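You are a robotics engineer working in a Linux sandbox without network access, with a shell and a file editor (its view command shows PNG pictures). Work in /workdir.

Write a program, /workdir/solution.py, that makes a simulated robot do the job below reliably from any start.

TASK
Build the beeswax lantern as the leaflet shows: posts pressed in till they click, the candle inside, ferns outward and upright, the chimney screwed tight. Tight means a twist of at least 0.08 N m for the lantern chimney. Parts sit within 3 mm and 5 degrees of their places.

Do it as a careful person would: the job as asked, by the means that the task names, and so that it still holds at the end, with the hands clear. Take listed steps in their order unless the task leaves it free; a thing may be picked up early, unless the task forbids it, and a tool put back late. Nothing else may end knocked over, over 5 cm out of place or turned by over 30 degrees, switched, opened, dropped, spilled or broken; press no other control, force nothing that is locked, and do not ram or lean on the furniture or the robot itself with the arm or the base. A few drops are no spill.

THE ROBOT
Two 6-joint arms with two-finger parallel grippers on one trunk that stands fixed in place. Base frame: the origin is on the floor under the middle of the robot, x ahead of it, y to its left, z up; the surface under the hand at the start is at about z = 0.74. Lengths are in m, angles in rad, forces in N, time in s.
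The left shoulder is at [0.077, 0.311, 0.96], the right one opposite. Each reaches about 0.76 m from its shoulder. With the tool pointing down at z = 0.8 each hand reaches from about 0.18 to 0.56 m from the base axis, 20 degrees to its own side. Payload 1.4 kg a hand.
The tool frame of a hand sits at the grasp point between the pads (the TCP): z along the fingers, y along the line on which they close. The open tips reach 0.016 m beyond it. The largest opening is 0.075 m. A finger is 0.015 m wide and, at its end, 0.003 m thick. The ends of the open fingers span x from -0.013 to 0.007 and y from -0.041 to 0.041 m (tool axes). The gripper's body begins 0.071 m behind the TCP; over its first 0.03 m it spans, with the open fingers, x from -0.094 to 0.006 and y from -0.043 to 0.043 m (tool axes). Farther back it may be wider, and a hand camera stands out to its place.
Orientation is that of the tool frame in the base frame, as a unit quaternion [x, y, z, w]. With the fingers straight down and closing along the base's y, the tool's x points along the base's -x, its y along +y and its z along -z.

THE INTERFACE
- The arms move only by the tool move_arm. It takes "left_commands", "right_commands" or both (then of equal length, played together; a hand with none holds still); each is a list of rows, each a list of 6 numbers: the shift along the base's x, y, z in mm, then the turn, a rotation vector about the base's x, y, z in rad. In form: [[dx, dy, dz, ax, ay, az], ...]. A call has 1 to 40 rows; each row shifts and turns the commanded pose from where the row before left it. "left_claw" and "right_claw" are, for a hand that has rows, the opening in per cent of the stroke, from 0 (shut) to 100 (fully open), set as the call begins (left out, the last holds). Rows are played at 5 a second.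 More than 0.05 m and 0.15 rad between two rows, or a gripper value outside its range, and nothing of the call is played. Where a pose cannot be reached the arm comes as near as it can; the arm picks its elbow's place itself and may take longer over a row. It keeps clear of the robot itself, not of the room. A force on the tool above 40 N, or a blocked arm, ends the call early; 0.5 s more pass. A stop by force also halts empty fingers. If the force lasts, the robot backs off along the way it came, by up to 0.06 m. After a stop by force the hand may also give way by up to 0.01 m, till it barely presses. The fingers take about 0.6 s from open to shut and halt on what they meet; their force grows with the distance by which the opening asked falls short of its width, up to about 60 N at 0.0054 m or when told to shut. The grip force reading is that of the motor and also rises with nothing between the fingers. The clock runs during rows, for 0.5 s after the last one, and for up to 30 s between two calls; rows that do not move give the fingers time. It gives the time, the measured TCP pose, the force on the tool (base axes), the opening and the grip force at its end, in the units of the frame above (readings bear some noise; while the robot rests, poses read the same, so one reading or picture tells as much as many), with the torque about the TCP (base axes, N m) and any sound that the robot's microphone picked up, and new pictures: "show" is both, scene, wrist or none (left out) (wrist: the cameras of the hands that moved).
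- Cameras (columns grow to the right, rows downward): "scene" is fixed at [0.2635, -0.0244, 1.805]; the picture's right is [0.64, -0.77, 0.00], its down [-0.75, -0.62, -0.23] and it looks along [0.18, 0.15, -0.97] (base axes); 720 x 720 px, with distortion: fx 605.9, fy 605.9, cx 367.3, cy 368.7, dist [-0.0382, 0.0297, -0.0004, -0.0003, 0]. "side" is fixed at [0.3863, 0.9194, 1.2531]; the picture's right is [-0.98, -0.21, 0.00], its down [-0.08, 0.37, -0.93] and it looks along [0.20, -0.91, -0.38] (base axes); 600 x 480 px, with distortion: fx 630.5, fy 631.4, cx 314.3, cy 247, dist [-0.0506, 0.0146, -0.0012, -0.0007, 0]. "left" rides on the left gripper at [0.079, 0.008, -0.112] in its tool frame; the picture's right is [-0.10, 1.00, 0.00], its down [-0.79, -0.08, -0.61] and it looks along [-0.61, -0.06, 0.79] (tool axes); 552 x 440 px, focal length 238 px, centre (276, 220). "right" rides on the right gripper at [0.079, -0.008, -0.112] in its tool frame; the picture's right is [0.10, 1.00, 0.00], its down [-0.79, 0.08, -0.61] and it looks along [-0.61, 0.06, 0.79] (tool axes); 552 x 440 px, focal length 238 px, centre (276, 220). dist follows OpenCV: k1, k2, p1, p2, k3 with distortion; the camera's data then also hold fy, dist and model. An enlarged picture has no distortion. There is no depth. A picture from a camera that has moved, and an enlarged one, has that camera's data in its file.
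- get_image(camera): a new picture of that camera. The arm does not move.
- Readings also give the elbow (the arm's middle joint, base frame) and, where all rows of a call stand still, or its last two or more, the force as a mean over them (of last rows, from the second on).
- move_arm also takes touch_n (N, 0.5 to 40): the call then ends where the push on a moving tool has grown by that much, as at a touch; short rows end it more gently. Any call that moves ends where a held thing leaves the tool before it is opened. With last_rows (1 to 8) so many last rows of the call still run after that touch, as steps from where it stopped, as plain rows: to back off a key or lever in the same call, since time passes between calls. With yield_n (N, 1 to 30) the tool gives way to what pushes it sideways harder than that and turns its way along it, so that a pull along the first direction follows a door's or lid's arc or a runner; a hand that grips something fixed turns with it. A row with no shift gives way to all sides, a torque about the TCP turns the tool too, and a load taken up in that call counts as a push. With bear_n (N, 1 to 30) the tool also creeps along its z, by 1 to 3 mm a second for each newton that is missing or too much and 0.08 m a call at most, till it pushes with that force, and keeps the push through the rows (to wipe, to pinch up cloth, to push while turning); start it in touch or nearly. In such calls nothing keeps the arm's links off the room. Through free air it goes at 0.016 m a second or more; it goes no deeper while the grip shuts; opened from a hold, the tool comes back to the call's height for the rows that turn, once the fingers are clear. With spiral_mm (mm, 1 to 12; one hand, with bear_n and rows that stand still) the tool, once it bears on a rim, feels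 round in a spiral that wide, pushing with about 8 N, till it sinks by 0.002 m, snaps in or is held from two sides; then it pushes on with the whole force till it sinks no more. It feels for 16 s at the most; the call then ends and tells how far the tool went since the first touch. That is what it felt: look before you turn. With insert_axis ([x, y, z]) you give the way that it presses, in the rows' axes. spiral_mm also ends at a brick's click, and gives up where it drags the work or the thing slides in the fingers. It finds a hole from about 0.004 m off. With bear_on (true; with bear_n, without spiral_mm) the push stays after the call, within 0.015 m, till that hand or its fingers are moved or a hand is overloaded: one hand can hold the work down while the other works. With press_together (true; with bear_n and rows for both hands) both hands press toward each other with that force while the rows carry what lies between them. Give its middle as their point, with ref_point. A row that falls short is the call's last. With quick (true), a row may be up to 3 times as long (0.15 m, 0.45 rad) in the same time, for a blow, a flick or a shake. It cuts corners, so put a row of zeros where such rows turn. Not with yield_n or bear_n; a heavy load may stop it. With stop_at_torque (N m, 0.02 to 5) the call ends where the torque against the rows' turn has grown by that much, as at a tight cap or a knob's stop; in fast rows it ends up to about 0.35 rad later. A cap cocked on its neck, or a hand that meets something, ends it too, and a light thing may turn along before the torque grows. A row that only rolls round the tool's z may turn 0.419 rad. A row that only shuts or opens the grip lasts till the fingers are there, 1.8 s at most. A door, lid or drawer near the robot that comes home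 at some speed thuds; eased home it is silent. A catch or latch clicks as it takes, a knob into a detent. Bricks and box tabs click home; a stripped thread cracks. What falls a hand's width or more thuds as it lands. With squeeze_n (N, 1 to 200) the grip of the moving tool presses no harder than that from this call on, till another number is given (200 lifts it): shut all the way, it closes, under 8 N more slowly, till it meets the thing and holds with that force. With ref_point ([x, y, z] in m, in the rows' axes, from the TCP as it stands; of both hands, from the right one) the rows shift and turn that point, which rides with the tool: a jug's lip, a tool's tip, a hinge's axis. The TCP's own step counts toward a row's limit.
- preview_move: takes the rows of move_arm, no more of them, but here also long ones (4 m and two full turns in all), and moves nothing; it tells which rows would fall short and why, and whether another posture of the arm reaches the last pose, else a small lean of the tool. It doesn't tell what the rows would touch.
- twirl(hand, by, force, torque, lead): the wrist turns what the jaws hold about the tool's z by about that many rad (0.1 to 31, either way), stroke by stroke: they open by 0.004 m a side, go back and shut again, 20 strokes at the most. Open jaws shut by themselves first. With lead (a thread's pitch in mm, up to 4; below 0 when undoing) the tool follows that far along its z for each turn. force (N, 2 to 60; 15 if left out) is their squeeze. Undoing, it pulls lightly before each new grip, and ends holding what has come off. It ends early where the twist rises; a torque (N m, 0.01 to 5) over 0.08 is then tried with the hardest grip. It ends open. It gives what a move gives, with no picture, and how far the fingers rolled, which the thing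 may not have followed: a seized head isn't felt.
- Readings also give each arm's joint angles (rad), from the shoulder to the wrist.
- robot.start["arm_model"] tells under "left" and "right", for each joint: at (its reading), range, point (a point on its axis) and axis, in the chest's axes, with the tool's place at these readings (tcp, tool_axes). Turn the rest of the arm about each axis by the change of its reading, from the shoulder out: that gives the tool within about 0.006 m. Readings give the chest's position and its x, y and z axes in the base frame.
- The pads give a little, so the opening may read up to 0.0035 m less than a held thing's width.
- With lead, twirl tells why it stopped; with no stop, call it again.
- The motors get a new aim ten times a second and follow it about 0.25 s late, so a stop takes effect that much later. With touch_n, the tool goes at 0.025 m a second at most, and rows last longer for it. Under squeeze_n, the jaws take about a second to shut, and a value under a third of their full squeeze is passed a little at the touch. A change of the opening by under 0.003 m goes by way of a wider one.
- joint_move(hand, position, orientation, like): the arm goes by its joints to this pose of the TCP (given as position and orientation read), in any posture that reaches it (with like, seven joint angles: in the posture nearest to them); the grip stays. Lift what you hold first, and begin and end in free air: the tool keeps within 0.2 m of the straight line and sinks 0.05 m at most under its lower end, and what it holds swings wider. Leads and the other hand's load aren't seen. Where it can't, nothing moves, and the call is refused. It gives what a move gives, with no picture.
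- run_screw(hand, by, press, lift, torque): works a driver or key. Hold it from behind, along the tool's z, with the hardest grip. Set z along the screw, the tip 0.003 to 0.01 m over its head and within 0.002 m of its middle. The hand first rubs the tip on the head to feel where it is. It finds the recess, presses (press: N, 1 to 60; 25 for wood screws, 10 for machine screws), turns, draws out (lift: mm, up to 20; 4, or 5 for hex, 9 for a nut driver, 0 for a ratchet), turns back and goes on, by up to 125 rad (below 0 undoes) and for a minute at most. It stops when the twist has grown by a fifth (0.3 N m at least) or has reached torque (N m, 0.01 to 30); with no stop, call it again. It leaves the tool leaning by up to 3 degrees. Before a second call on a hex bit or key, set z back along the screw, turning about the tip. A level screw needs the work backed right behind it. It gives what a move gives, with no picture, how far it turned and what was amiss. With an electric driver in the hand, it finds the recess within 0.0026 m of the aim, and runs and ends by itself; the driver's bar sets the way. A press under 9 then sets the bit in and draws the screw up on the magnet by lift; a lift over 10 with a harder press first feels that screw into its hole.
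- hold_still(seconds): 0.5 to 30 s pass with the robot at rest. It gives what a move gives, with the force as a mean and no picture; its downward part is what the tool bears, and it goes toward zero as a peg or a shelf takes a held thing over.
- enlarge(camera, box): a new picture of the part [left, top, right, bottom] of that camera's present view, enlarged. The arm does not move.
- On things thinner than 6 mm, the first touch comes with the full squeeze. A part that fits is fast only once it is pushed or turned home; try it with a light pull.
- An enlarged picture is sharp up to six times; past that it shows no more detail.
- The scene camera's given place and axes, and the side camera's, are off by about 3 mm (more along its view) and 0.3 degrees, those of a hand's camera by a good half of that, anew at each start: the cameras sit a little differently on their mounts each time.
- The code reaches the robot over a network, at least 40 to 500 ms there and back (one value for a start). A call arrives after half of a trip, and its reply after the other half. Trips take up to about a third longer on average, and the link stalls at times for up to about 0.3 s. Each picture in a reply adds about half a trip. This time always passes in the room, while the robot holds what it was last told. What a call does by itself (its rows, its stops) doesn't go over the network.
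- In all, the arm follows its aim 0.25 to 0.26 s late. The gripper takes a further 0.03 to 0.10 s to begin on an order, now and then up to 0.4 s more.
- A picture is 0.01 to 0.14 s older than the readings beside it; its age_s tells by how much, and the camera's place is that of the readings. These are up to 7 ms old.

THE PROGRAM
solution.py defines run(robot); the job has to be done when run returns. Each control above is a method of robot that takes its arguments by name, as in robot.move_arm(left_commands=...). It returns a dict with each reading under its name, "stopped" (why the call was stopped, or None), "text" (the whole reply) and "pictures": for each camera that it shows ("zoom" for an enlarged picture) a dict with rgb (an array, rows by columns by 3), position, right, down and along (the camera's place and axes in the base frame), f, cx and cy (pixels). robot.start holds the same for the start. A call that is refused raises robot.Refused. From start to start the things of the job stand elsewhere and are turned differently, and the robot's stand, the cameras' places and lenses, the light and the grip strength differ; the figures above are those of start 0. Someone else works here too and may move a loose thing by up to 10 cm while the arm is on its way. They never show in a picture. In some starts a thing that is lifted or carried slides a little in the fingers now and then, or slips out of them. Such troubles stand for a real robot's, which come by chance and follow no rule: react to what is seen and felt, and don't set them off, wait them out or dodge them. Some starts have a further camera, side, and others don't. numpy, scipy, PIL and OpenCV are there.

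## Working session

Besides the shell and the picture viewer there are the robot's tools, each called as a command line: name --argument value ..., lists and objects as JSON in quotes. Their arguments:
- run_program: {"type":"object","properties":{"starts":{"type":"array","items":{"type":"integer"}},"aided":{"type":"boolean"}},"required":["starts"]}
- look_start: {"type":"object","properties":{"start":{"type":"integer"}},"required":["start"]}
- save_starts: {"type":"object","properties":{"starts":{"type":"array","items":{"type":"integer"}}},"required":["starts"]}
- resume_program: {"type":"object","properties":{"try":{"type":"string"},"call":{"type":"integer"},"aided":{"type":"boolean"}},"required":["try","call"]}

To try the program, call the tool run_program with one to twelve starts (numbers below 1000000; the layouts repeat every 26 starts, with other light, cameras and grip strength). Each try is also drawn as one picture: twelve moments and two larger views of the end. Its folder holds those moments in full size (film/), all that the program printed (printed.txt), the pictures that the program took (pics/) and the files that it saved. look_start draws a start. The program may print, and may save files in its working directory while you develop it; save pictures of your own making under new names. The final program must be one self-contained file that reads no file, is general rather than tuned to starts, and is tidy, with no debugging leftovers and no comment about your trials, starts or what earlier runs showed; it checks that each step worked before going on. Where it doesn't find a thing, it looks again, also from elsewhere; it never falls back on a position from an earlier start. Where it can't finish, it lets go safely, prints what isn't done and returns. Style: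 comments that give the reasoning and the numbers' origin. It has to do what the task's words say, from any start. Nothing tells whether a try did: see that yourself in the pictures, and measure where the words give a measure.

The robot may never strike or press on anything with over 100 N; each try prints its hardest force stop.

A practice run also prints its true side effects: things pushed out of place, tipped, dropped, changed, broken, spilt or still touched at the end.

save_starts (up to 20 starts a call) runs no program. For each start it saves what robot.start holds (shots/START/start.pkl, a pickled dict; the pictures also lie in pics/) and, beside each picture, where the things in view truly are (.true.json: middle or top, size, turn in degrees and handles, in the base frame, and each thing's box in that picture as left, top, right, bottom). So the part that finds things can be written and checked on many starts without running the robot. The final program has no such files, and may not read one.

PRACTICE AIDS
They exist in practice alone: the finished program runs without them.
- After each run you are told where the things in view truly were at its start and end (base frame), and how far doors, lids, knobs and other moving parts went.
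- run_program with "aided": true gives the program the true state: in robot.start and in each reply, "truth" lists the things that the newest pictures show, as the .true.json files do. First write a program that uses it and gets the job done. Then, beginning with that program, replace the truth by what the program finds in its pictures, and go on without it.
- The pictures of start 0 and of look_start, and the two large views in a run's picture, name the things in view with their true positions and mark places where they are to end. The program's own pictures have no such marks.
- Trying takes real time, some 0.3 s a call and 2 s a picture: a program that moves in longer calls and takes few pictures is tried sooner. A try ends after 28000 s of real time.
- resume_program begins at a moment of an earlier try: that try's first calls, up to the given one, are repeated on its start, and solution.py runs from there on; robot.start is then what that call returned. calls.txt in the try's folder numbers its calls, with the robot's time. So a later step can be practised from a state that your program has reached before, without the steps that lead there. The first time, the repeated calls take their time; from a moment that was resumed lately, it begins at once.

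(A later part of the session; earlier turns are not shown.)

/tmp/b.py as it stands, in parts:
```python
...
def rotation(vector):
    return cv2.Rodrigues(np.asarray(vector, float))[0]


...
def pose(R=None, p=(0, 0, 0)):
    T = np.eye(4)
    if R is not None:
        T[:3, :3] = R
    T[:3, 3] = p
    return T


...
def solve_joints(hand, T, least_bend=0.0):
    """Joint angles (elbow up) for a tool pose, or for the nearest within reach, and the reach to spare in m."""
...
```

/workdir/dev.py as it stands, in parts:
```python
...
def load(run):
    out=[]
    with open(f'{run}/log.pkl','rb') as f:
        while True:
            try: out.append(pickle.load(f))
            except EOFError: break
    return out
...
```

run_program --starts '[244,253,254,236,237,239,242,243,246,248,249,251]'

```text
start 244: the program ran to its end; ended at 1453 s after 790 calls; force stops 0; side effects: none; picture: runs/036_start244/film.png
truly, at the start (base frame, m): lantern base middle [0.395, 0.083, 0.753], turned 50.0 degrees; votive candle middle [0.591, 0.03, 0.765], turned 141.0 degrees; beeswax pane middle [0.467, -0.21, 0.8], turned -62.0 degrees; beeswax pane middle [0.502, -0.191, 0.8], turned -62.0 degrees; beeswax pane middle [0.537, -0.172, 0.8], turned -62.0 degrees; beeswax pane middle [0.572, -0.153, 0.8], turned -62.0 degrees; lantern roof middle [0.639, 0.399, 0.758], turned 120.0 degrees; lantern post middle [0.408, 0.423, 0.814], turned -88.0 degrees; lantern post middle [0.409, 0.375, 0.814], turned -88.0 degrees; lantern post middle [0.411, 0.327, 0.814], turned -88.0 degrees; lantern post middle [0.412, 0.279, 0.814], turned -88.0 degrees; lantern chimney middle [0.217, 0.14, 0.762], turned -51.0 degrees; post holder middle [0.41, 0.351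, 0.75], turned -88.0 degrees; pane holder middle [0.519, -0.181, 0.753], turned -62.0 degrees
truly, at the end (base frame, m): lantern base middle [0.313, -0.042, 0.753], turned 91.0 degrees; votive candle middle [0.312, -0.041, 0.785], turned 127.0 degrees; beeswax pane middle [0.313, -0.094, 0.82], turned 1.0 degrees; beeswax pane middle [0.26, -0.043, 0.82], turned -89.0 degrees; beeswax pane middle [0.365, -0.041, 0.82], turned 91.0 degrees; beeswax pane middle [0.311, 0.01, 0.82], turned -179.0 degrees; lantern roof middle [0.313, -0.042, 0.883], turned 1.0 degrees; lantern post middle [0.366, -0.092, 0.82], turned -179.0 degrees; lantern post middle [0.262, -0.095, 0.82], turned -179.0 degrees; lantern post middle [0.364, 0.012, 0.82], turned -89.0 degrees; lantern post middle [0.26, 0.009, 0.82], turned -179.0 degrees; lantern chimney middle [0.313, -0.042, 0.904], turned -151.0 degrees; post holder middle [0.408, 0.351, 0.75], turned -88.0 degrees
ALL DONE 788

start 253: the program ran to its end; ended at 1429 s after 542 calls; force stops 0; side effects: none; picture: runs/036_start253/film.png
truly, at the start (base frame, m): lantern base middle [0.486, -0.087, 0.753], turned 45.0 degrees; votive candle middle [0.67, -0.052, 0.765], turned -4.0 degrees; beeswax pane middle [0.492, -0.338, 0.8], turned -71.0 degrees; beeswax pane middle [0.529, -0.325, 0.8], turned -71.0 degrees; beeswax pane middle [0.567, -0.313, 0.8], turned -71.0 degrees; beeswax pane middle [0.605, -0.3, 0.8], turned -71.0 degrees; lantern roof middle [0.572, 0.133, 0.746], turned 97.0 degrees; lantern post middle [0.393, 0.289, 0.814], turned -123.0 degrees; lantern post middle [0.367, 0.249, 0.814], turned -123.0 degrees; lantern post middle [0.34, 0.209, 0.814], turned -123.0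 degrees; lantern post middle [0.314, 0.169, 0.814], turned -123.0 degrees; lantern chimney middle [0.695, 0.089, 0.762], turned 97.0 degrees; post holder middle [0.354, 0.229, 0.75], turned -123.0 degrees; pane holder middle [0.548, -0.319, 0.753], turned -71.0 degrees
truly, at the end (base frame, m): lantern base middle [0.309, -0.046, 0.753], turned 2.0 degrees; votive candle middle [0.309, -0.047, 0.785], turned 23.0 degrees; beeswax pane middle [0.311, -0.098, 0.82], turned 2.0 degrees; beeswax pane middle [0.257, -0.047, 0.82], turned -88.0 degrees; beeswax pane middle [0.588, -0.322, 0.8], turned -73.0 degrees; beeswax pane middle [0.307, 0.006, 0.82], turned -178.0 degrees; lantern roof middle [0.572, 0.133, 0.746], turned 97.0 degrees; lantern post middle [0.363, -0.096, 0.82], turned -178.0 degrees; lantern post middle [0.259, -0.1, 0.82], turned -178.0 degrees; lantern post middle [0.359, 0.008, 0.82], turned -88.0 degrees; lantern post middle [0.255, 0.004, 0.82], turned -178.0 degrees; lantern chimney middle [0.695, 0.089, 0.762], turned 97.0 degrees; post holder middle [0.352, 0.23, 0.75], turned -124.0 degrees; pane holder middle [0.571, -0.327, 0.753], turned -73.0 degrees
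GAVE UP mount_pane the pane is not where it was

start 254: the program ran to its end; ended at 1376 s after 694 calls; force stops 0; side effects: none; picture: runs/036_start254/film.png
truly, at the start (base frame, m): lantern base middle [0.605, 0.09, 0.753], turned -75.0 degrees; votive candle middle [0.478, -0.046, 0.765], turned 82.0 degrees; beeswax pane middle [0.436, -0.229, 0.8], turned -71.0 degrees; beeswax pane middle [0.474, -0.216, 0.8], turned -71.0 degrees; beeswax pane middle [0.512, -0.204, 0.8], turned -71.0 degrees; beeswax pane middle [0.549, -0.191, 0.8], turned -71.0 degrees; lantern roof middle [0.673, 0.324, 0.754], turned 0.0 degrees; lantern post middle [0.475, 0.381, 0.814], turned -81.0 degrees; lantern post middle [0.482, 0.334, 0.814], turned -81.0 degrees; lantern post middle [0.49, 0.287, 0.814], turned -81.0 degrees; lantern post middle [0.498, 0.239, 0.814], turned -81.0 degrees; lantern chimney middle [0.754, 0.063, 0.762], turned 41.0 degrees; post holder middle [0.486, 0.31, 0.75], turned -81.0 degrees; pane holder middle [0.493, -0.21, 0.753], turned -71.0 degrees
truly, at the end (base frame, m): lantern base middle [0.376, -0.07, 0.753], turned -98.0 degrees; votive candle middle [0.376, -0.07, 0.785], turned 88.0 degrees; beeswax pane middle [0.383, -0.018, 0.82], turned 171.0 degrees; beeswax pane middle [0.324, -0.062, 0.82], turned -99.0 degrees; beeswax pane middle [0.427, -0.078, 0.82], turned 81.0 degrees; beeswax pane middle [0.368, -0.121, 0.82], turned -9.0 degrees; lantern roof middle [0.376, -0.069, 0.883], turned -9.0 degrees; lantern post middle [0.42, -0.129, 0.82], turned -99.0 degrees; lantern post middle [0.435, -0.026, 0.82], turned -99.0 degrees; lantern post middle [0.317, -0.113, 0.82], turned 171.0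 degrees; lantern post middle [0.332, -0.01, 0.82], turned -99.0 degrees; lantern chimney middle [0.811, 0.044, 0.762], turned 28.0 degrees; post holder middle [0.483, 0.31, 0.75], turned -80.0 degrees; pane holder middle [0.492, -0.21, 0.753], turned -71.0 degrees
GAVE UP mount_chimney the chimney is out of reach

start 236: the program ran to its end; ended at 1388 s after 681 calls; force stops 0; side effects: none; picture: runs/036_start236/film.png
truly, at the start (base frame, m): lantern base middle [0.327, -0.08, 0.753], turned -58.0 degrees; votive candle middle [0.585, -0.04, 0.765], turned 6.0 degrees; beeswax pane middle [0.466, -0.296, 0.8], turned -107.0 degrees; beeswax pane middle [0.504, -0.307, 0.8], turned -107.0 degrees; beeswax pane middle [0.542, -0.318, 0.8], turned -107.0 degrees; beeswax pane middle [0.581, -0.33, 0.8], turned -107.0 degrees; lantern roof middle [0.573, 0.241, 0.758], turned -80.0 degrees; lantern post middle [0.387, 0.284, 0.814], turned -113.0 degrees; lantern post middle [0.368, 0.24, 0.814], turned -113.0 degrees; lantern post middle [0.35, 0.195, 0.814], turned -113.0 degrees; lantern post middle [0.331, 0.151, 0.814], turned -113.0 degrees; lantern chimney middle [0.555, -0.172, 0.762], turned 159.0 degrees; post holder middle [0.359, 0.218, 0.75], turned -113.0 degrees; pane holder middle [0.523, -0.313, 0.753], turned -107.0 degrees; roof rest middle [0.553, 0.255, 0.746], turned -90.0 degrees
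truly, at the end (base frame, m): lantern base middle [0.306, -0.044, 0.753], turned -83.0 degrees; votive candle middle [0.306, -0.045, 0.785], turned 38.0 degrees; beeswax pane middle [0.312, -0.095, 0.82], turned 7.0 degrees; beeswax pane middle [0.357, -0.038, 0.82], turned 97.0 degrees; beeswax pane middle [0.299, 0.008, 0.82], turned -173.0 degrees; beeswax pane middle [0.254, -0.05, 0.82], turned -83.0 degrees; lantern roof middle [0.306, -0.044, 0.883], turned -174.0 degrees; lantern post middle [0.364, -0.09, 0.82], turned -173.0 degrees; lantern post middle [0.261, -0.102, 0.82], turned -173.0 degrees; lantern post middle [0.352, 0.014, 0.82], turned -174.0 degrees; lantern post middle [0.248, 0.001, 0.82], turned -173.0 degrees; lantern chimney middle [0.306, -0.044, 0.904], turned -142.0 degrees; post holder middle [0.357, 0.218, 0.75], turned -113.0 degrees; pane holder middle [0.523, -0.313, 0.753], turned -107.0 degrees
ALL DONE 679

start 237: the program ran to its end; ended at 1383 s after 731 calls; force stops 0; side effects: none; picture: runs/036_start237/film.png
truly, at the start (base frame, m): lantern base middle [0.477, 0.062, 0.753], turned -127.0 degrees; votive candle middle [0.671, -0.281, 0.765], turned 153.0 degrees; beeswax pane middle [0.377, -0.24, 0.8], turned -103.0 degrees; beeswax pane middle [0.416, -0.249, 0.8], turned -103.0 degrees; beeswax pane middle [0.455, -0.258, 0.8], turned -103.0 degrees; beeswax pane middle [0.494, -0.266, 0.8], turned -103.0 degrees; lantern roof middle [0.544, 0.489, 0.746], turned -166.0 degrees; lantern post middle [0.364, 0.372, 0.814], turned -89.0 degrees; lantern post middle [0.365, 0.324, 0.814], turned -89.0 degrees; lantern post middle [0.365, 0.276, 0.814], turned -89.0 degrees; lantern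 post middle [0.366, 0.228, 0.814], turned -89.0 degrees; lantern chimney middle [0.57, 0.248, 0.762], turned -116.0 degrees; post holder middle [0.365, 0.3, 0.75], turned -89.0 degrees; pane holder middle [0.435, -0.253, 0.753], turned -103.0 degrees; roof rest middle [0.603, 0.355, 0.746], turned -90.0 degrees
truly, at the end (base frame, m): lantern base middle [0.311, -0.038, 0.753], turned -90.0 degrees; votive candle middle [0.311, -0.038, 0.785], turned -162.0 degrees; beeswax pane middle [0.311, 0.014, 0.82], turned -180.0 degrees; beeswax pane middle [0.259, -0.039, 0.82], turned -90.0 degrees; beeswax pane middle [0.311, -0.09, 0.82], turned 0.0 degrees; beeswax pane middle [0.363, -0.038, 0.82], turned 90.0 degrees; lantern roof middle [0.311, -0.038, 0.883], turned 90.0 degrees; lantern post middle [0.364, -0.089, 0.82], turned 180.0 degrees; lantern post middle [0.26, -0.09, 0.82], turned 180.0 degrees; lantern post middle [0.363, 0.015, 0.82], turned -90.0 degrees; lantern post middle [0.259, 0.014, 0.82], turned 180.0 degrees; lantern chimney middle [0.311, -0.038, 0.904], turned -168.0 degrees; post holder middle [0.364, 0.3, 0.75], turned -89.0 degrees; pane holder middle [0.435, -0.253, 0.753], turned -103.0 degrees
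ALL DONE 729

start 239: the program ran to its end; ended at 1392 s after 726 calls; force stops 0; side effects: none; picture: runs/036_start239/film.png
truly, at the start (base frame, m): lantern base middle [0.538, 0.111, 0.753], turned -88.0 degrees; votive candle middle [0.561, -0.049, 0.765], turned -158.0 degrees; beeswax pane middle [0.504, -0.27, 0.8], turned -112.0 degrees; beeswax pane middle [0.541, -0.285, 0.8], turned -112.0 degrees; beeswax pane middle [0.578, -0.3, 0.8], turned -112.0 degrees; beeswax pane middle [0.615, -0.315, 0.8], turned -112.0 degrees; lantern roof middle [0.664, 0.38, 0.754], turned -46.0 degrees; lantern post middle [0.348, 0.25, 0.814], turned -112.0 degrees; lantern post middle [0.33, 0.205, 0.814], turned -112.0 degrees; lantern post middle [0.312, 0.161, 0.814], turned -112.0 degrees; lantern post middle [0.293, 0.116, 0.814], turned -112.0 degrees; lantern chimney middle [0.417, 0.495, 0.762], turned 32.0 degrees; post holder middle [0.321, 0.183, 0.75], turned -112.0 degrees; roof rest middle [0.553, 0.355, 0.746], turned -90.0 degrees; pane holder middle [0.559, -0.292, 0.753], turned -112.0 degrees
truly, at the end (base frame, m): lantern base middle [0.317, -0.043, 0.753], turned -89.0 degrees; votive candle middle [0.316, -0.043, 0.785], turned -142.0 degrees; beeswax pane middle [0.265, -0.044, 0.82], turned -89.0 degrees; beeswax pane middle [0.318, -0.095, 0.82], turned 1.0 degrees; beeswax pane middle [0.369, -0.042, 0.82], turned 91.0 degrees; beeswax pane middle [0.315, 0.009, 0.82], turned -179.0 degrees; lantern roof middle [0.317, -0.043, 0.883], turned -179.0 degrees; lantern post middle [0.37, -0.094, 0.82], turned -179.0 degrees; lantern post middle [0.266, -0.096, 0.82], turned -179.0 degrees; lantern post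 middle [0.368, 0.01, 0.82], turned -179.0 degrees; lantern post middle [0.264, 0.008, 0.82], turned -179.0 degrees; lantern chimney middle [0.317, -0.043, 0.904], turned -46.0 degrees; post holder middle [0.319, 0.183, 0.75], turned -112.0 degrees; roof rest middle [0.553, 0.355, 0.746], turned -90.0 degrees; pane holder middle [0.557, -0.289, 0.753], turned -111.0 degrees
ALL DONE 724

start 242: the program ran to its end; ended at 3786 s after 2168 calls; force stops 0; side effects: none; picture: runs/036_start242/film.png
truly, at the start (base frame, m): lantern base middle [0.467, -0.053, 0.753], turned -2.0 degrees; votive candle middle [0.641, -0.199, 0.765], turned 143.0 degrees; beeswax pane middle [0.337, -0.333, 0.8], turned -72.0 degrees; beeswax pane middle [0.375, -0.32, 0.8], turned -72.0 degrees; beeswax pane middle [0.413, -0.307, 0.8], turned -72.0 degrees; beeswax pane middle [0.45, -0.295, 0.8], turned -72.0 degrees; lantern roof middle [0.722, 0.289, 0.756], turned -148.0 degrees; lantern post middle [0.498, 0.284, 0.814], turned -120.0 degrees; lantern post middle [0.475, 0.243, 0.814], turned -120.0 degrees; lantern post middle [0.451, 0.201, 0.814], turned -120.0 degrees; lantern post middle [0.427, 0.159, 0.814], turned -120.0 degrees; lantern chimney middle [0.487, 0.444, 0.762], turned -97.0 degrees; pane holder middle [0.394, -0.314, 0.753], turned -72.0 degrees; post holder middle [0.463, 0.222, 0.75], turned -120.0 degrees
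truly, at the end (base frame, m): lantern base middle [0.311, -0.051, 0.753], turned -1.0 degrees; votive candle middle [0.641, -0.199, 0.765], turned 143.0 degrees; beeswax pane middle [0.337, -0.333, 0.8], turned -72.0 degrees; beeswax pane middle [0.375, -0.32, 0.8], turned -72.0 degrees; beeswax pane middle [0.413, -0.307, 0.8], turned -72.0 degrees; beeswax pane middle [0.45, -0.295, 0.8], turned -72.0 degrees; lantern roof middle [0.722, 0.289, 0.756], turned -148.0 degrees; lantern post middle [0.361, -0.105, 0.82], turned 178.0 degrees; lantern post middle [0.257, -0.102, 0.82], turned 178.0 degrees; lantern post middle [0.364, -0.001, 0.82], turned -92.0 degrees; lantern post middle [0.413, 0.165, 0.814], turned -121.0 degrees; lantern chimney middle [0.487, 0.444, 0.762], turned -97.0 degrees; pane holder middle [0.394, -0.314, 0.753], turned -72.0 degrees; post holder middle [0.452, 0.226, 0.75], turned -122.0 degrees
GAVE UP mount_post the post does not go in

start 243: the program ran to its end; ended at 1100 s after 515 calls; force stops 0; side effects: none; picture: runs/036_start243/film.png
truly, at the start (base frame, m): lantern base middle [0.513, -0.006, 0.753], turned 5.0 degrees; votive candle middle [0.455, 0.125, 0.765], turned 105.0 degrees; beeswax pane middle [0.412, -0.292, 0.8], turned -110.0 degrees; beeswax pane middle [0.45, -0.305, 0.8], turned -110.0 degrees; beeswax pane middle [0.487, -0.319, 0.8], turned -110.0 degrees; beeswax pane middle [0.525, -0.333, 0.8], turned -110.0 degrees; lantern roof middle [0.529, 0.474, 0.753], turned 134.0 degrees; lantern post middle [0.364, 0.227, 0.814], turned -129.0 degrees; lantern post middle [0.334, 0.189, 0.814], turned -129.0 degrees; lantern post middle [0.304, 0.152, 0.814], turned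 -129.0 degrees; lantern post middle [0.274, 0.115, 0.814], turned -129.0 degrees; lantern chimney middle [0.226, 0.356, 0.762], turned -62.0 degrees; post holder middle [0.319, 0.171, 0.75], turned -129.0 degrees; pane holder middle [0.469, -0.312, 0.753], turned -110.0 degrees; roof rest middle [0.553, 0.355, 0.746], turned -90.0 degrees
truly, at the end (base frame, m): lantern base middle [0.324, -0.045, 0.753], turned 0.0 degrees; votive candle middle [0.323, -0.044, 0.785], turned 80.0 degrees; beeswax pane middle [0.324, 0.008, 0.82], turned -180.0 degrees; beeswax pane middle [0.271, -0.045, 0.82], turned -90.0 degrees; beeswax pane middle [0.323, -0.097, 0.82], turned 0.0 degrees; beeswax pane middle [0.375, -0.045, 0.82], turned 90.0 degrees; lantern roof middle [0.324, -0.045, 0.883], turned 0.0 degrees; lantern post middle [0.376, -0.096, 0.82], turned 179.0 degrees; lantern post middle [0.272, -0.097, 0.82], turned 180.0 degrees; lantern post middle [0.375, 0.008, 0.82], turned -90.0 degrees; lantern post middle [0.271, 0.007, 0.82], turned 180.0 degrees; lantern chimney middle [0.226, 0.356, 0.762], turned -62.0 degrees; pane holder middle [0.468, -0.312, 0.753], turned -110.0 degrees; post holder middle [0.318, 0.171, 0.75], turned -129.0 degrees; roof rest middle [0.553, 0.355, 0.746], turned -90.0 degrees
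GAVE UP mount_chimney the chimney is out of reach

start 246: the program ran to its end; ended at 1569 s after 748 calls; force stops 0; side effects: none; picture: runs/036_start246/film.png
truly, at the start (base frame, m): lantern base middle [0.408, -0.083, 0.753], turned -29.0 degrees; votive candle middle [0.58, -0.238, 0.765], turned 155.0 degrees; beeswax pane middle [0.444, -0.376, 0.8], turned -116.0 degrees; beeswax pane middle [0.48, -0.393, 0.8], turned -116.0 degrees; beeswax pane middle [0.516, -0.41, 0.8], turned -116.0 degrees; beeswax pane middle [0.552, -0.428, 0.8], turned -116.0 degrees; lantern roof middle [0.669, 0.356, 0.754], turned 74.0 degrees; lantern post middle [0.406, 0.253, 0.814], turned -96.0 degrees; lantern post middle [0.4, 0.205, 0.814], turned -96.0 degrees; lantern post middle [0.395, 0.157, 0.814], turned -96.0 degrees; lantern post middle [0.39, 0.11, 0.814], turned -96.0 degrees; lantern chimney middle [0.592, -0.123, 0.762], turned -157.0 degrees; pane holder middle [0.498, -0.402, 0.753], turned -116.0 degrees; post holder middle [0.398, 0.181, 0.75], turned -96.0 degrees; roof rest middle [0.612, 0.276, 0.746], turned -124.0 degrees
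truly, at the end (base frame, m): lantern base middle [0.319, -0.048, 0.753], turned -3.0 degrees; votive candle middle [0.318, -0.048, 0.785], turned -174.0 degrees; beeswax pane middle [0.316, -0.1, 0.82], turned -3.0 degrees; beeswax pane middle [0.37, -0.051, 0.82], turned 87.0 degrees; beeswax pane middle [0.266, -0.046, 0.82], turned -93.0 degrees; beeswax pane middle [0.321, 0.004, 0.82], turned 177.0 degrees; lantern roof middle [0.319, -0.048, 0.883], turned -3.0 degrees; lantern post middle [0.368, -0.103, 0.82], turned 177.0 degrees; lantern post middle [0.264, -0.098, 0.82], turned 177.0 degrees; lantern post middle [0.373, 0.001, 0.82], turned -93.0 degrees; lantern post middle [0.269, 0.006, 0.82], turned 177.0 degrees; lantern chimney middle [0.319, -0.048, 0.904], turned -117.0 degrees; pane holder middle [0.498, -0.402, 0.753], turned -116.0 degrees; post holder middle [0.396, 0.182, 0.75], turned -96.0 degrees
ALL DONE 746

start 248: the program ran to its end; ended at 1534 s after 768 calls; force stops 0; side effects: none; picture: runs/036_start248/film.png
truly, at the start (base frame, m): lantern base middle [0.559, -0.164, 0.753], turned 161.0 degrees; votive candle middle [0.475, -0.006, 0.765], turned -8.0 degrees; beeswax pane middle [0.389, -0.362, 0.8], turned -78.0 degrees; beeswax pane middle [0.428, -0.353, 0.8], turned -78.0 degrees; beeswax pane middle [0.467, -0.345, 0.8], turned -78.0 degrees; beeswax pane middle [0.506, -0.336, 0.8], turned -78.0 degrees; lantern roof middle [0.693, 0.33, 0.756], turned 108.0 degrees; lantern post middle [0.409, 0.323, 0.814], turned -91.0 degrees; lantern post middle [0.408, 0.275, 0.814], turned -91.0 degrees; lantern post middle [0.407, 0.227, 0.814], turned -91.0 degrees; lantern post middle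 [0.406, 0.179, 0.814], turned -91.0 degrees; lantern chimney middle [0.533, 0.147, 0.762], turned 152.0 degrees; post holder middle [0.408, 0.251, 0.75], turned -91.0 degrees; pane holder middle [0.448, -0.349, 0.753], turned -78.0 degrees; roof rest middle [0.631, 0.322, 0.746], turned -125.0 degrees
truly, at the end (base frame, m): lantern base middle [0.315, -0.032, 0.753], turned -180.0 degrees; votive candle middle [0.315, -0.033, 0.785], turned -15.0 degrees; beeswax pane middle [0.367, -0.032, 0.82], turned 90.0 degrees; beeswax pane middle [0.315, -0.085, 0.82], turned 0.0 degrees; beeswax pane middle [0.263, -0.033, 0.82], turned -90.0 degrees; beeswax pane middle [0.315, 0.02, 0.82], turned -180.0 degrees; lantern roof middle [0.315, -0.032, 0.883], turned 0.0 degrees; lantern post middle [0.367, -0.084, 0.82], turned -180.0 degrees; lantern post middle [0.263, -0.085, 0.82], turned 180.0 degrees; lantern post middle [0.367, 0.02, 0.82], turned -90.0 degrees; lantern post middle [0.263, 0.019, 0.82], turned 180.0 degrees; lantern chimney middle [0.315, -0.032, 0.904], turned 108.0 degrees; pane holder middle [0.447, -0.349, 0.753], turned -78.0 degrees; post holder middle [0.406, 0.252, 0.75], turned -91.0 degrees
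ALL DONE 766

start 249: the program ran to its end; ended at 1539 s after 709 calls; force stops 0; side effects: none; picture: runs/036_start249/film.png
truly, at the start (base frame, m): lantern base middle [0.475, 0.046, 0.753], turned -95.0 degrees; votive candle middle [0.635, -0.167, 0.765], turned 87.0 degrees; beeswax pane middle [0.385, -0.269, 0.8], turned -96.0 degrees; beeswax pane middle [0.425, -0.273, 0.8], turned -96.0 degrees; beeswax pane middle [0.465, -0.277, 0.8], turned -96.0 degrees; beeswax pane middle [0.505, -0.281, 0.8], turned -96.0 degrees; lantern roof middle [0.56, 0.427, 0.757], turned -48.0 degrees; lantern post middle [0.342, 0.398, 0.814], turned -68.0 degrees; lantern post middle [0.361, 0.353, 0.814], turned -68.0 degrees; lantern post middle [0.379, 0.309, 0.814], turned -68.0 degrees; lantern post middle [0.397, 0.264, 0.814], turned -68.0 degrees; lantern chimney middle [0.306, 0.102, 0.762], turned 15.0 degrees; post holder middle [0.37, 0.331, 0.75], turned -68.0 degrees; pane holder middle [0.445, -0.275, 0.753], turned -96.0 degrees; roof rest middle [0.562, 0.371, 0.746], turned -82.0 degrees
truly, at the end (base frame, m): lantern base middle [0.313, -0.048, 0.753], turned -91.0 degrees; votive candle middle [0.313, -0.049, 0.785], turned 122.0 degrees; beeswax pane middle [0.315, 0.004, 0.82], turned 179.0 degrees; beeswax pane middle [0.261, -0.048, 0.82], turned -91.0 degrees; beeswax pane middle [0.312, -0.1, 0.82], turned -1.0 degrees; beeswax pane middle [0.365, -0.049, 0.82], turned 88.0 degrees; lantern roof middle [0.313, -0.048, 0.883], turned 178.0 degrees; lantern post middle [0.364, -0.101, 0.82], turned 178.0 degrees; lantern post middle [0.26, -0.099, 0.82], turned 178.0 degrees; lantern post middle [0.367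, 0.003, 0.82], turned 178.0 degrees; lantern post middle [0.263, 0.005, 0.82], turned 179.0 degrees; lantern chimney middle [0.313, -0.048, 0.904], turned 44.0 degrees; post holder middle [0.368, 0.331, 0.75], turned -68.0 degrees; pane holder middle [0.445, -0.275, 0.753], turned -96.0 degrees; roof rest middle [0.563, 0.371, 0.746], turned -82.0 degrees
ALL DONE 707

start 251: the program ran to its end; ended at 1464 s after 804 calls; force stops 0; side effects: none; picture: runs/036_start251/film.png
truly, at the start (base frame, m): lantern base middle [0.454, -0.011, 0.753], turned 79.0 degrees; votive candle middle [0.629, -0.04, 0.765], turned 173.0 degrees; beeswax pane middle [0.352, -0.299, 0.8], turned -81.0 degrees; beeswax pane middle [0.391, -0.293, 0.8], turned -81.0 degrees; beeswax pane middle [0.431, -0.287, 0.8], turned -81.0 degrees; beeswax pane middle [0.47, -0.281, 0.8], turned -81.0 degrees; lantern roof middle [0.593, 0.272, 0.754], turned -11.0 degrees; lantern post middle [0.344, 0.296, 0.814], turned -73.0 degrees; lantern post middle [0.358, 0.25, 0.814], turned -73.0 degrees; lantern post middle [0.373, 0.204, 0.814], turned -73.0 degrees; lantern post middle [0.387, 0.158, 0.814], turned -73.0 degrees; lantern chimney middle [0.463, 0.188, 0.762], turned 7.0 degrees; pane holder middle [0.411, -0.29, 0.753], turned -81.0 degrees; post holder middle [0.366, 0.227, 0.75], turned -73.0 degrees; roof rest middle [0.566, 0.355, 0.746], turned -103.0 degrees
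truly, at the end (base frame, m): lantern base middle [0.317, -0.044, 0.753], turned 89.0 degrees; votive candle middle [0.317, -0.044, 0.785], turned -166.0 degrees; beeswax pane middle [0.368, -0.045, 0.82], turned 89.0 degrees; beeswax pane middle [0.315, -0.096, 0.82], turned -1.0 degrees; beeswax pane middle [0.264, -0.042, 0.82], turned -91.0 degrees; beeswax pane middle [0.318, 0.008, 0.82], turned 179.0 degrees; lantern roof middle [0.317, -0.044, 0.883], turned -92.0 degrees; lantern post middle [0.367, -0.097, 0.82], turned 178.0 degrees; lantern post middle [0.263, -0.094, 0.82], turned 178.0 degrees; lantern post middle [0.37, 0.007, 0.82], turned -92.0 degrees; lantern post middle [0.266, 0.009, 0.82], turned 178.0 degrees; lantern chimney middle [0.317, -0.044, 0.904], turned -36.0 degrees; pane holder middle [0.41, -0.29, 0.753], turned -81.0 degrees; post holder middle [0.364, 0.228, 0.75], turned -72.0 degrees; roof rest middle [0.567, 0.355, 0.746], turned -102.0 degrees
ALL DONE 802
```

```bash
cd /workdir; for s in 244 253 254 236 237 239 242 243 246 248 249 251; do echo "== $s"; grep -E "^  !! |^!! |FERNS" runs/036_start$s/out.txt | sort | uniq -c | cut -c1-120; done; cat seg.sh
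```

```text
== 244
      1 FERNS [0, 0, 0, 0]
== 253
      1   !! TROUBLE the pane is not where it was
      1 FERNS [0, 0, 0, 0]
== 254
      1   !! TROUBLE the chimney is out of reach
      1 FERNS [0, -1, 0, 0]
== 236
      1 FERNS [0, 0, 0, 0]
== 237
      1 FERNS [0, 0, 0, 0]
== 239
      1 FERNS [0, 0, 0, 0]
== 242
      1   !! TROUBLE the post does not go in
      1 FERNS [0, 0, 0, 0]
== 243
      1   !! TROUBLE the chimney is out of reach
      1 FERNS [0, 0, 0, 0]
== 246
      1 FERNS [0, 0, 0, 0]
== 248
      1 FERNS [0, 0, 0, 0]
== 249
      1 FERNS [0, 0, 0, 0]
== 251
      1 FERNS [0, 0, 0, 0]
#!/bin/bash
# seg.sh RUN PATTERN BEFORE [nth] [width] [after]: the lines before the nth match
n=$(grep -nE "$2" runs/$1/out.txt | sed -n "${4:-1}p" | cut -d: -f1)
sed -n "$((n>$3?n-$3:1)),$((n+${6:-0}))p" runs/$1/out.txt | sed 's/^ *//; s/  */ /g; s/\[ /[/g; s/lag \[[^]]*\] //' | cut -c1-${5:-150}
```

```bash
cd /workdir; awk '/CHECKPOINT 6/{p=1} p' runs/036_start242/out.txt | head -90 | cut -c1-210
```

```text
CHECKPOINT 6 1027 06:17:13
> attempt(.) #1027
  > mount_post() #1027
    > find_stray(post) #1027
    > mount(post,.,0.012,(0.0006,0.0006,0.0015,0.012,0.012,0.02),(4,7,10,14,18)) #1027
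      > fetch(post,.,.,0.04) #1027
        > take(left,post,grip(tilt 13)) #1027
          > reach_for(left,post,grip(tilt 13)) #1027
            > travel(right,[ 252 -461 1020]) #1027
              #1028 r  [ 250.8 -460.  1020.9] lag [ 1  2 -2  1 -6 -7] F [ 1.7 -0.9  1.1] w 0.0752 0.0 
            > travel(left,[433 167 939]) #1028
              #1029 l claw 0.032 [432.8 167.3 942. ] lag [  2   8 -16  16   2   3] F [ 3.9 -2.1  1.5] w 0.0323 0.0 
            > look(left,post) #1029
              fit 320 locate post holder 0.98/117 post 0.91/246 | hand [-0.3, -0.1, 0.3, -1.7, -0.6, 0.3] post holder [-0.1, -0.8, 0.0, 0.2, -2.2, -5.4] post [-0.6, 0.2, 0.2, 6.3, 0.9, 17.7]
            #1032 l  [436.4 164.4 904.7] lag [ -3 -21  -9  15  -7  -5] F [-1.  -0.4  1.3] w 0.0323 0.1 
            > look(left,post) #1032
              fit 321 locate post holder 0.99/118 post 0.89/246 | hand [0.1, -0.0, 0.1, -1.6, 0.3, 0.3] post holder [0.1, 0.2, 0.0, 0.3, -2.4, -0.9] post [-0.3, 0.2, 0.1, 5.2, 1.7, 12.6]
            steer True 2 [-1.1  0.6  0.1 -1.6  0.2 -1.1]
            #1037 l  [437.  164.6 860.6] lag [ -2 -15 -17  24   6   1] F [0.4 0.  1. ] w 0.0323 0.1 
            steer True 1 [ 0.2 -0.8 -0.1  4.5 -4.4  4.4]
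          > pinch(left,post,grip(tilt 13)) #1038
            #1039 l claw 0.000 [436.8 163.7 855.5] lag [ -3  -8 -13  20  -3  -3] F [ 1.3 -0.6  1.3] w 0.0172 49.9 
          #1040 l  [436.6 163.8 886.2] lag [-3  9 -3  9 -5  2] F [ 0.6 -0.8 -1.5] w 0.0172 50.2 
        = (left,.)
      > insert(left,.,0.012,(0.0006,0.0006,0.0015,0.012,0.012,0.02),0.028) #1040
        > travel(left,[272   6 903]) #1040
          #1041 l  [272.3   5.3 906.5] lag [ -4  -7 -26  27  -1   1] F [ 0.  -0.4  0.6] w 0.0172 50.0 
        > vantage(right,[272   6 767],.,.,.,0.75) #1041
          > travel(right,[452 -59 901]) #1041
            #1042 r claw 0.075 [451.7 -60.6 901.4] lag [ -4 -15  10   2   9   8] F [-3.3 -0.7  0.1] w 0.0752 0.1 
          = True
        > sight(left,.,0.012) #1042
          fit 322 locate base 0.77/174 post 0.89/460 | hand [0.1, -0.4, -0.9, 0.2, 1.2, -1.0] base [-0.6, -0.8, -0.0, -0.3, -0.1, 1.7]
          fit 323 locate base 0.87/190 post 0.82/269 | hand [-0.3, -0.1, -0.2, -1.5, 1.8, 0.5] base [-0.4, 0.1, -0.0, -0.6, -1.1, -0.5]
          fit 324 locate post 0.81/181 | post [2.3, -0.4, -2.5, 5.7, -32.7, -0.5]
          fit 325 locate post 0.83/309 | post [-0.2, 0.6, 3.1, 6.2, 33.4, -0.7]
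          fit 326 refine base 0.83/364 post 0.86/1034 | post [1.4, -0.4, 0.4, 6.5, 0.4, -0.8] base [-0.8, -0.7, -0.0, -0.9, -0.9, 1.1] hand [-0.0, -0.6, -0.7, 0.4, 1.7, -0.1] hand [-0.5, -0.1, -0.1, -1.7, 2.2, 
          off [ 2.3 -2.4 43.6 -7.5  6.2 -7.2]
        #1047 l  [273.1   8.6 890.2] lag [  3  -8 -27  31  -3   2] F [-0.7  1.2  0.7] w 0.0172 49.8 
        steer False 4 [-0.3 -1.7  2.5 -9.  -0.  -0.6]
        > sight(left,.,0.012) #1051
          fit 327 locate base 0.76/166 post 0.90/459 | base [0.3, 0.2, -0.0, 0.0, 0.2, -1.2]
          fit 328 locate base 0.90/169 post 0.81/274 | hand [0.3, 0.1, 0.0, -0.5, 0.8, -0.1] base [0.5, -0.2, 0.0, -0.2, -0.2, -0.4]
          fit 329 locate post 0.89/184 | post [-0.6, 0.5, -0.5, 5.6, -0.2, -1.2]
          fit 330 locate post 0.91/345 | post [-0.1, 0.6, 0.3, 5.2, 3.8, -1.6]
          fit 331 refine base 0.83/331 post 0.88/1077 | post [-0.5, 0.4, -0.4, 5.0, 6.1, -1.8] base [0.5, 0.1, 0.0, -0.5, -0.1, -1.5] hand [0.0, 0.2, -0.0, 0.4, 0.3, 0.5] hand [0.4, 0.2, -0.1, -1.0, 1.3, -1.1]
          off [-1.9 -1.9 19.3 -9.5  7.5  2. ]
        steer True 3 [ 0.  -0.3 -0.8 -1.4 -2.8 -4.6]
        steer False 1 [ 0.3  0.1  2.9 -4.6  1.1 -4.6]
        steer True 2 [ 0.1 -0.7  0.5 -4.1 -1.9 -1.8]
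        > sight(left,.,0.012) #1061
          fit 332 locate base 0.76/158 post 0.90/457 | base [0.2, 0.2, -0.0, 0.2, -0.1, -0.7]
          fit 333 locate base 0.88/173 post 0.82/277 | hand [0.0, 0.2, 0.0, -0.5, 0.5, 0.1] base [0.0, -0.5, 0.0, -0.2, -0.4, 1.5]
          fit 334 locate post 0.86/182 | post [-0.1, 0.4, -0.1, 4.0, -7.1, -0.8]
          fit 335 locate post 0.90/344 | post [-0.1, 0.4, 0.1, 4.0, 4.3, -1.0]
          fit 336 refine base 0.83/331 post 0.88/1080 | post [-0.0, 0.4, -0.1, 3.8, -0.0, -1.2] hand [-0.0, 0.4, -0.0, -0.8, 0.9, 0.2]
          off [ 0.6  0.2 18.3 -2.5 -3.2 -1. ]
        steer False 6 [ -1.1  -1.2   0.3 -13.3   9.7  -1.1]
        steer False 1 [ 2.6  2.   4.8 -1.5 -4.4 -4.3]
        steer True 3 [ 0.7 -0.3  2.4 -5.9 -5.1 -0.4]
        > sight(left,.,0.012) #1075
          fit 337 locate base 0.77/164 post 0.91/454 | base [0.1, 0.1, 0.0, 0.7, 0.1, -0.9]
          fit 338 locate base 0.89/174 post 0.83/276 | base [-0.2, 0.2, 0.0, 0.0, 0.0, 1.7]
          fit 339 locate post 0.81/191 | post [1.3, 0.3, -2.6, 1.5, -30.5, 0.3]
          fit 340 locate post 0.84/343 | post [-0.5, 0.2, 3.1, 2.2, 25.2, 0.0]
          fit 341 refine base 0.83/344 post 0.87/1074 | post [0.1, 0.3, 0.2, 1.9, -2.0, -0.8] base [0.0, 0.2, 0.0, 0.3, 0.0, -0.2] hand [-0.3, -0.2, -0.0, 0.3, 0.1, 0.3]
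          off [ 1.7 -0.4 20.2 -7.2 -8.6 -0.3]
        steer True 2 [  0.6   0.2   1.3 -10.6   1.8  -4.4]
        steer False 1 [ -0.7  -0.4   2.5  -8.4   0.8 -11.2]
        steer False 4 [ -4.   -2.7   1.9 -12.5   2.8  -0.4]
        > sight(left,.,0.012) #1086
          fit 342 locate base 0.78/165 post 0.91/453 | 
          fit 343 locate base 0.89/159 post 0.81/274 | hand [-0.0, 0.1, 0.1, -0.8, 0.6, 0.1] base [-0.1, -0.2, 0.0, -0.5, -0.5, 1.1]
          fit 344 locate post 0.86/190 | post [-0.1, 0.2, -0.1, 2.1, -7.1, -0.6]
          fit 345 locate post 0.88/349 | post [0.1, 0.2, 0.1, 1.6, 9.0, -0.7]
          fit 346 refine base 0.83/324 post 0.88/1076 | post [-0.1, 0.1, 0.0, 1.6, 1.5, -0.8] hand [-0.2, 0.1, 0.0, -1.2, 1.1, -0.1]
          off [ -5.1  -3.5  19.4 -14.1   8.8  -0.3]
        steer False 6 [ -0.6  -0.6   2.9 -15.5   6.9 -10.2]
        steer False 1 [  4.3   2.9   4.7  -2.  -11.9  -4.8]
        steer True 3 [-0.3  0.1  1.4  1.1 -2.8 -0. ]
        > sight(left,.,0.012) #1100
          fit 347 locate base 0.77/157 post 0.92/452 | base [0.0, 0.1, 0.1, 0.3, -0.1, -1.2]
          fit 348 locate base 0.90/173 post 0.82/277 | hand [0.1, 0.1, 0.1, 0.3, 0.5, -0.0] base [0.1, -0.1, 0.0, 0.2, -0.2, 1.9]
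          fit 349 locate post 0.85/180 | post [-0.0, 0.1, -0.2, 1.1, -6.4, 0.2]
          fit 350 locate post 0.89/344 | post [-0.0, 0.1, 0.1, 1.0, 4.2, -0.6]
          fit 351 refine base 0.84/331 post 0.88/1074 | post [0.0, 0.0, -0.1, 0.9, -1.1, -0.6] base [0.1, 0.0, 0.1, 0.1, -0.1, -0.5] hand [0.1, 0.1, 0.0, 0.1, 1.0, 0.2]
          off [ 0.8  0.1 18.5  0.7 -3.7  0.9]
        steer True 5 [ -0.1  -0.2   0.5 -10.    7.2   1.3]
        steer False 1 [  5.7   4.2   4.6   6.8 -15.3  -6.2]
        steer True 5 [-0.1 -0.4  0.8 -5.6  8.4 -7.9]
```

```bash
cd /workdir; grep -nE "CHECKPOINT|TROUBLE|> sink|snap|> put_down" runs/036_start242/out.txt | grep -v "^[0-9]*:    !!" | cut -c1-150 | head -70; for s in 244 253 254 236 237 239 242 243 246 248 249 251; do echo -n "$s: "; grep CHECKPOINT runs/036_start$s/out.txt | awk '{printf "%d ", $3-p; p=$3}'; echo; done
```

```text
38:CHECKPOINT 1 13 05:20:19
52:CHECKPOINT 2 21 05:20:52
83:CHECKPOINT 3 41 05:22:05
165:        > sink(left,.) #113
169:        #115 l  [374.4 -96.5 861.5] lag [ -2 -21  -4 -18  -6   1] F [-1.2  2.   3.1] w 0.0173 49.4 ['heard: snap']
181:CHECKPOINT 4 123 05:27:36
258:        > sink(left,.) #195
279:      !! TROUBLE the post does not go home
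428:        !! TROUBLE the post does not go in
429:      !! TROUBLE the post does not go in
447:  > put_down(left) #359
505:      > sink(left,.) #429
548:      > sink(left,.) #484
586:      !! TROUBLE the post does not go in
636:        > sink(left,.) #567
686:        > sink(left,.) #636
700:        > sink(left,.) #647
728:        !! TROUBLE the post does not go in
729:      !! TROUBLE the post does not go in
791:        > sink(left,.) #737
839:        > sink(left,.) #801
865:        > sink(left,.) #836
880:        !! TROUBLE the post does not go in
881:      !! TROUBLE the post does not go in
931:        > sink(left,.) #877
947:        > sink(left,.) #898
951:        #900 l  [269.8 -95.2 871.8] lag [ -2 -10 -19   6  -3  -3] F [ 0.4 -1.1  2. ] w 0.0171 50.1 ['heard: snap']
963:CHECKPOINT 5 908 06:11:17
1012:        > sink(left,.) #939
1073:        > sink(left,.) #1014
1084:        #1019 l  [374.3   4.2 862.2] lag [  0 -50 -28   5  -7   1] F [-0.9  0.9  6.4] w 0.0173 49.7 ['heard: snap']
1096:CHECKPOINT 6 1027 06:17:13
1243:        !! TROUBLE the post does not go in
1244:      !! TROUBLE the post does not go in
1292:        > sink(left,.) #1218
1330:        > sink(left,.) #1271
1382:        !! TROUBLE the post does not go in
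1383:      !! TROUBLE the post does not go in
1401:  > put_down(left) #1348
1429:      > sink(left,.) #1372
1445:      > sink(left,.) #1395
1461:      > sink(left,.) #1414
1489:      > sink(left,.) #1453
1556:        > sink(left,.) #1508
1579:        > sink(left,.) #1534
1641:        !! TROUBLE the post does not go in
1642:      !! TROUBLE the post does not go in
1764:        !! TROUBLE the post does not go in
1765:      !! TROUBLE the post does not go in
1861:        > sink(left,.) #1871
1898:        !! TROUBLE the post does not go in
1899:      !! TROUBLE the post does not go in
1959:        > sink(left,.) #1953
2033:        !! TROUBLE the post does not go in
2034:      !! TROUBLE the post does not go in
2036:  !! TROUBLE the post does not go in
2041:  > put_down(left) #2067
2093:      > sink(left,.) #2119
2119:      > sink(left,.) #2149
2133:      > sink(left,.) #2162
244: 14 8 23 70 67 36 46 44 44 50 80 73 23 41 37 
253: 14 8 22 39 74 39 37 64 49 90 71 
254: 18 8 59 55 81 89 36 43 54 41 71 51 1 44 
236: 14 8 19 34 41 41 40 43 48 56 63 55 1 42 49 
237: 14 8 27 40 44 38 68 55 44 71 49 50 1 42 45 
239: 14 8 28 37 37 56 42 45 48 64 49 69 20 47 40 
242: 13 8 20 82 785 119 
243: 14 8 26 36 42 43 41 44 45 64 46 55 1 40 
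246: 14 8 19 37 82 102 35 39 49 49 46 55 1 44 44 
248: 14 8 47 39 48 54 46 38 48 46 80 81 1 46 41 
249: 14 8 40 46 48 44 54 48 48 44 46 68 1 41 39 
251: 13 8 20 45 39 38 38 72 53 101 101 56 1 44 35 
```

```bash
cd /workdir; cat > t38.py <<'EOF'
"""joint lag statistics per run: (aim - q) after a move in which the joint moved"""
from aid import *
import sys
for run in sys.argv[1:]:
    L=load('runs/'+run); out=''
    for hand in ('left','right'):
        cmd=None; q=None; rows=[]
        for n,name,kw,r,tag in L:
            if hand+'_joint angles' not in r: continue
            q1=np.delete(r[hand+'_joint angles'],2)
            if name=='joint_move' and kw['hand']==hand: cmd=pose(Rotation.from_quat(kw['orientation']).as_matrix(),kw['position']); aim=solve_joints(hand,cmd)[0]
            if name=='move_arm' and hand+'_commands' in kw and cmd is not None:
                for row in kw[hand+'_commands']: cmd=pose(rotation(row[3:])@cmd[:3,:3],cmd[:3,3]+np.array(row[:3])/1000)
                a=solve_joints(hand,cmd)[0]
                if len(kw[hand+'_commands'])>=8 and abs(np.array(r[hand+'_wrist_force'])).max()<7 and not r['stopped']: rows.append(np.r_[q1-q,a-q1])
                aim=a
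            q=q1
        R=np.array(rows); out+=' '+hand[0]
        for j in range(6):
            p,m=R[R[:,j]>0.02,6+j],R[R[:,j]<-0.02,6+j]
            out+=' %3.0f/%3.0f'%(np.median(p)*1000,np.median(m)*1000)
    print(run[-3:],out)
EOF
python3 t38.py $(cd runs; ls -d 036_* 034_*) 2>&1 | cut -c1-150
```

```text
208  l   1/ -4  11/ -8   3/ -6   2/ -4   3/ -4   4/ -6 r   2/ -6  11/-10   5/-10   0/ -4   0/ -6   3/ -5
209  l   1/ -2   9/ -8   6/-10   5/ -6   5/ -4   5/ -7 r   3/ -4  10/-11   5/ -6   3/ -4   5/ -7   4/ -4
212  l   2/ -6   9/ -7   5/ -8   5/ -5   1/ -4   4/ -6 r   5/ -4   1/-11   6/ -6   2/ -3   3/ -8  12/  2
214  l   1/ -5   9/-10   9/ -3  -1/ -9   4/ -6   5/ -5 r   4/ -3   8/-11   6/ -9   5/ -5   5/ -4   4/ -5
218  l   1/  2  11/-10   4/-13   7/ -3  14/ -1   9/ -2 r   3/ -4   7/ -7   7/ -6   2/ -4   6/ -6   2/ -4
219  l   4/ -2  10/-10   5/ -9   6/ -6   4/ -3   4/ -5 r   1/ -4   9/ -7   7/ -9   1/ -5   0/ -6   0/-10
221  l   2/ -1   6/ -8  10/ -1  -1/-13   7/ -2   7/  1 r 118/ -2 -53/-51 133/170 -38/-66  45/-94 -44/-85
224  l   3/ -3  13/ -7   2/ -8   4/ -5   3/ -4   3/ -4 r   2/ -4  10/ -9   5/-10   7/ -4   7/ -7   2/ -3
227  l   1/ -3  -6/-12   5/ 18   6/-16   9/ -5   1/ -1 r  -1/ -2   9/ -6  18/  3   1/ -9   4/ -3   8/ -2
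228  l   2/ -2   9/-10   6/ -8   1/ -7   5/ -9  -0/ -8 r   0/ -3   9/ -5   4/ -8   3/ -5   5/ -7   2/ -4
230  l   2/ -5   9/-11   8/ -5   1/-11   3/ -5   3/ -5 r   2/ -3   8/-11   7/ -6   2/ -3   5/ -9   4/ -7
233  l   1/ -5   9/-11   8/ -9   5/ -8   1/ -7   0/ -7 r   3/ -4  10/-12   8/ -7   1/ -4   3/ -4   4/ -8
236  l   1/ -5   9/-10   5/ -8   3/ -4   2/ -6   5/ -4 r   2/ -2   8/-10   5/ -6   3/ -7   7/ -4   5/ -6
237  l   0/ -0  10/ -6   4/-11   5/ -8   4/ -5   1/ -4 r   3/ -1  11/ -8   5/-10   2/ -4   4/ -7   7/ -1
239  l   4/ -1   9/ -8   6/ -8   6/ -7   5/ -3   5/ -3 r   1/ -3   9/ -7   4/-10   4/ -4   1/ -6   3/ -7
242  l   3/ -2  14/ -8  17/  6 -14/-16   8/  1   2/ -3 r   5/ -2  11/ -6   4/ -7   4/ -2   5/ -5   5/ -4
243  l   3/ -4   8/ -9   8/ -7   1/ -7   3/ -7   1/ -7 r   5/ -5   8/-11   5/ -7   4/ -5   6/ -6   2/ -6
244  l   2/ -1  10/ -9   4/ -8   5/ -3   4/ -5   4/ -3 r   3/ -4   7/-10   7/ -9   4/ -5   4/ -5   2/ -6
246  l   3/ -4   8/ -7   5/ -7   3/ -5   2/ -8   1/ -5 r   3/ -1   9/ -7   3/ -9   5/ -3   6/ -3   4/ -4
248  l   1/ -4  11/ -8   4/ -9   4/ -3   4/ -3   5/ -1 r   2/ -2   9/ -8   5/ -8   4/ -3   4/ -4   2/ -5
249  l   1/ -3  10/ -9   5/ -7   3/ -6   4/ -5   6/ -1 r   2/ -3   8/-13   8/ -7   2/ -5   5/ -5   2/ -7
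251  l   2/ -5  11/ -9   4/-10   5/ -4   6/ -3   5/  0 r   5/ -6   3/-14  14/  3  -0/ -9   4/ -6  -1/ -7
253  l   2/ -2   9/ -4   4/ -8   5/ -3   5/ -2   1/ -3 r   3/ -4  10/ -9   8/ -7   3/ -4   3/ -3   5/ -6
254  l   1/ -2  11/-11   8/ -4  -0/ -9   8/ -5   5/ -1 r   2/ -3   7/-10   7/ -7   3/ -6   5/ -7   1/ -5
```

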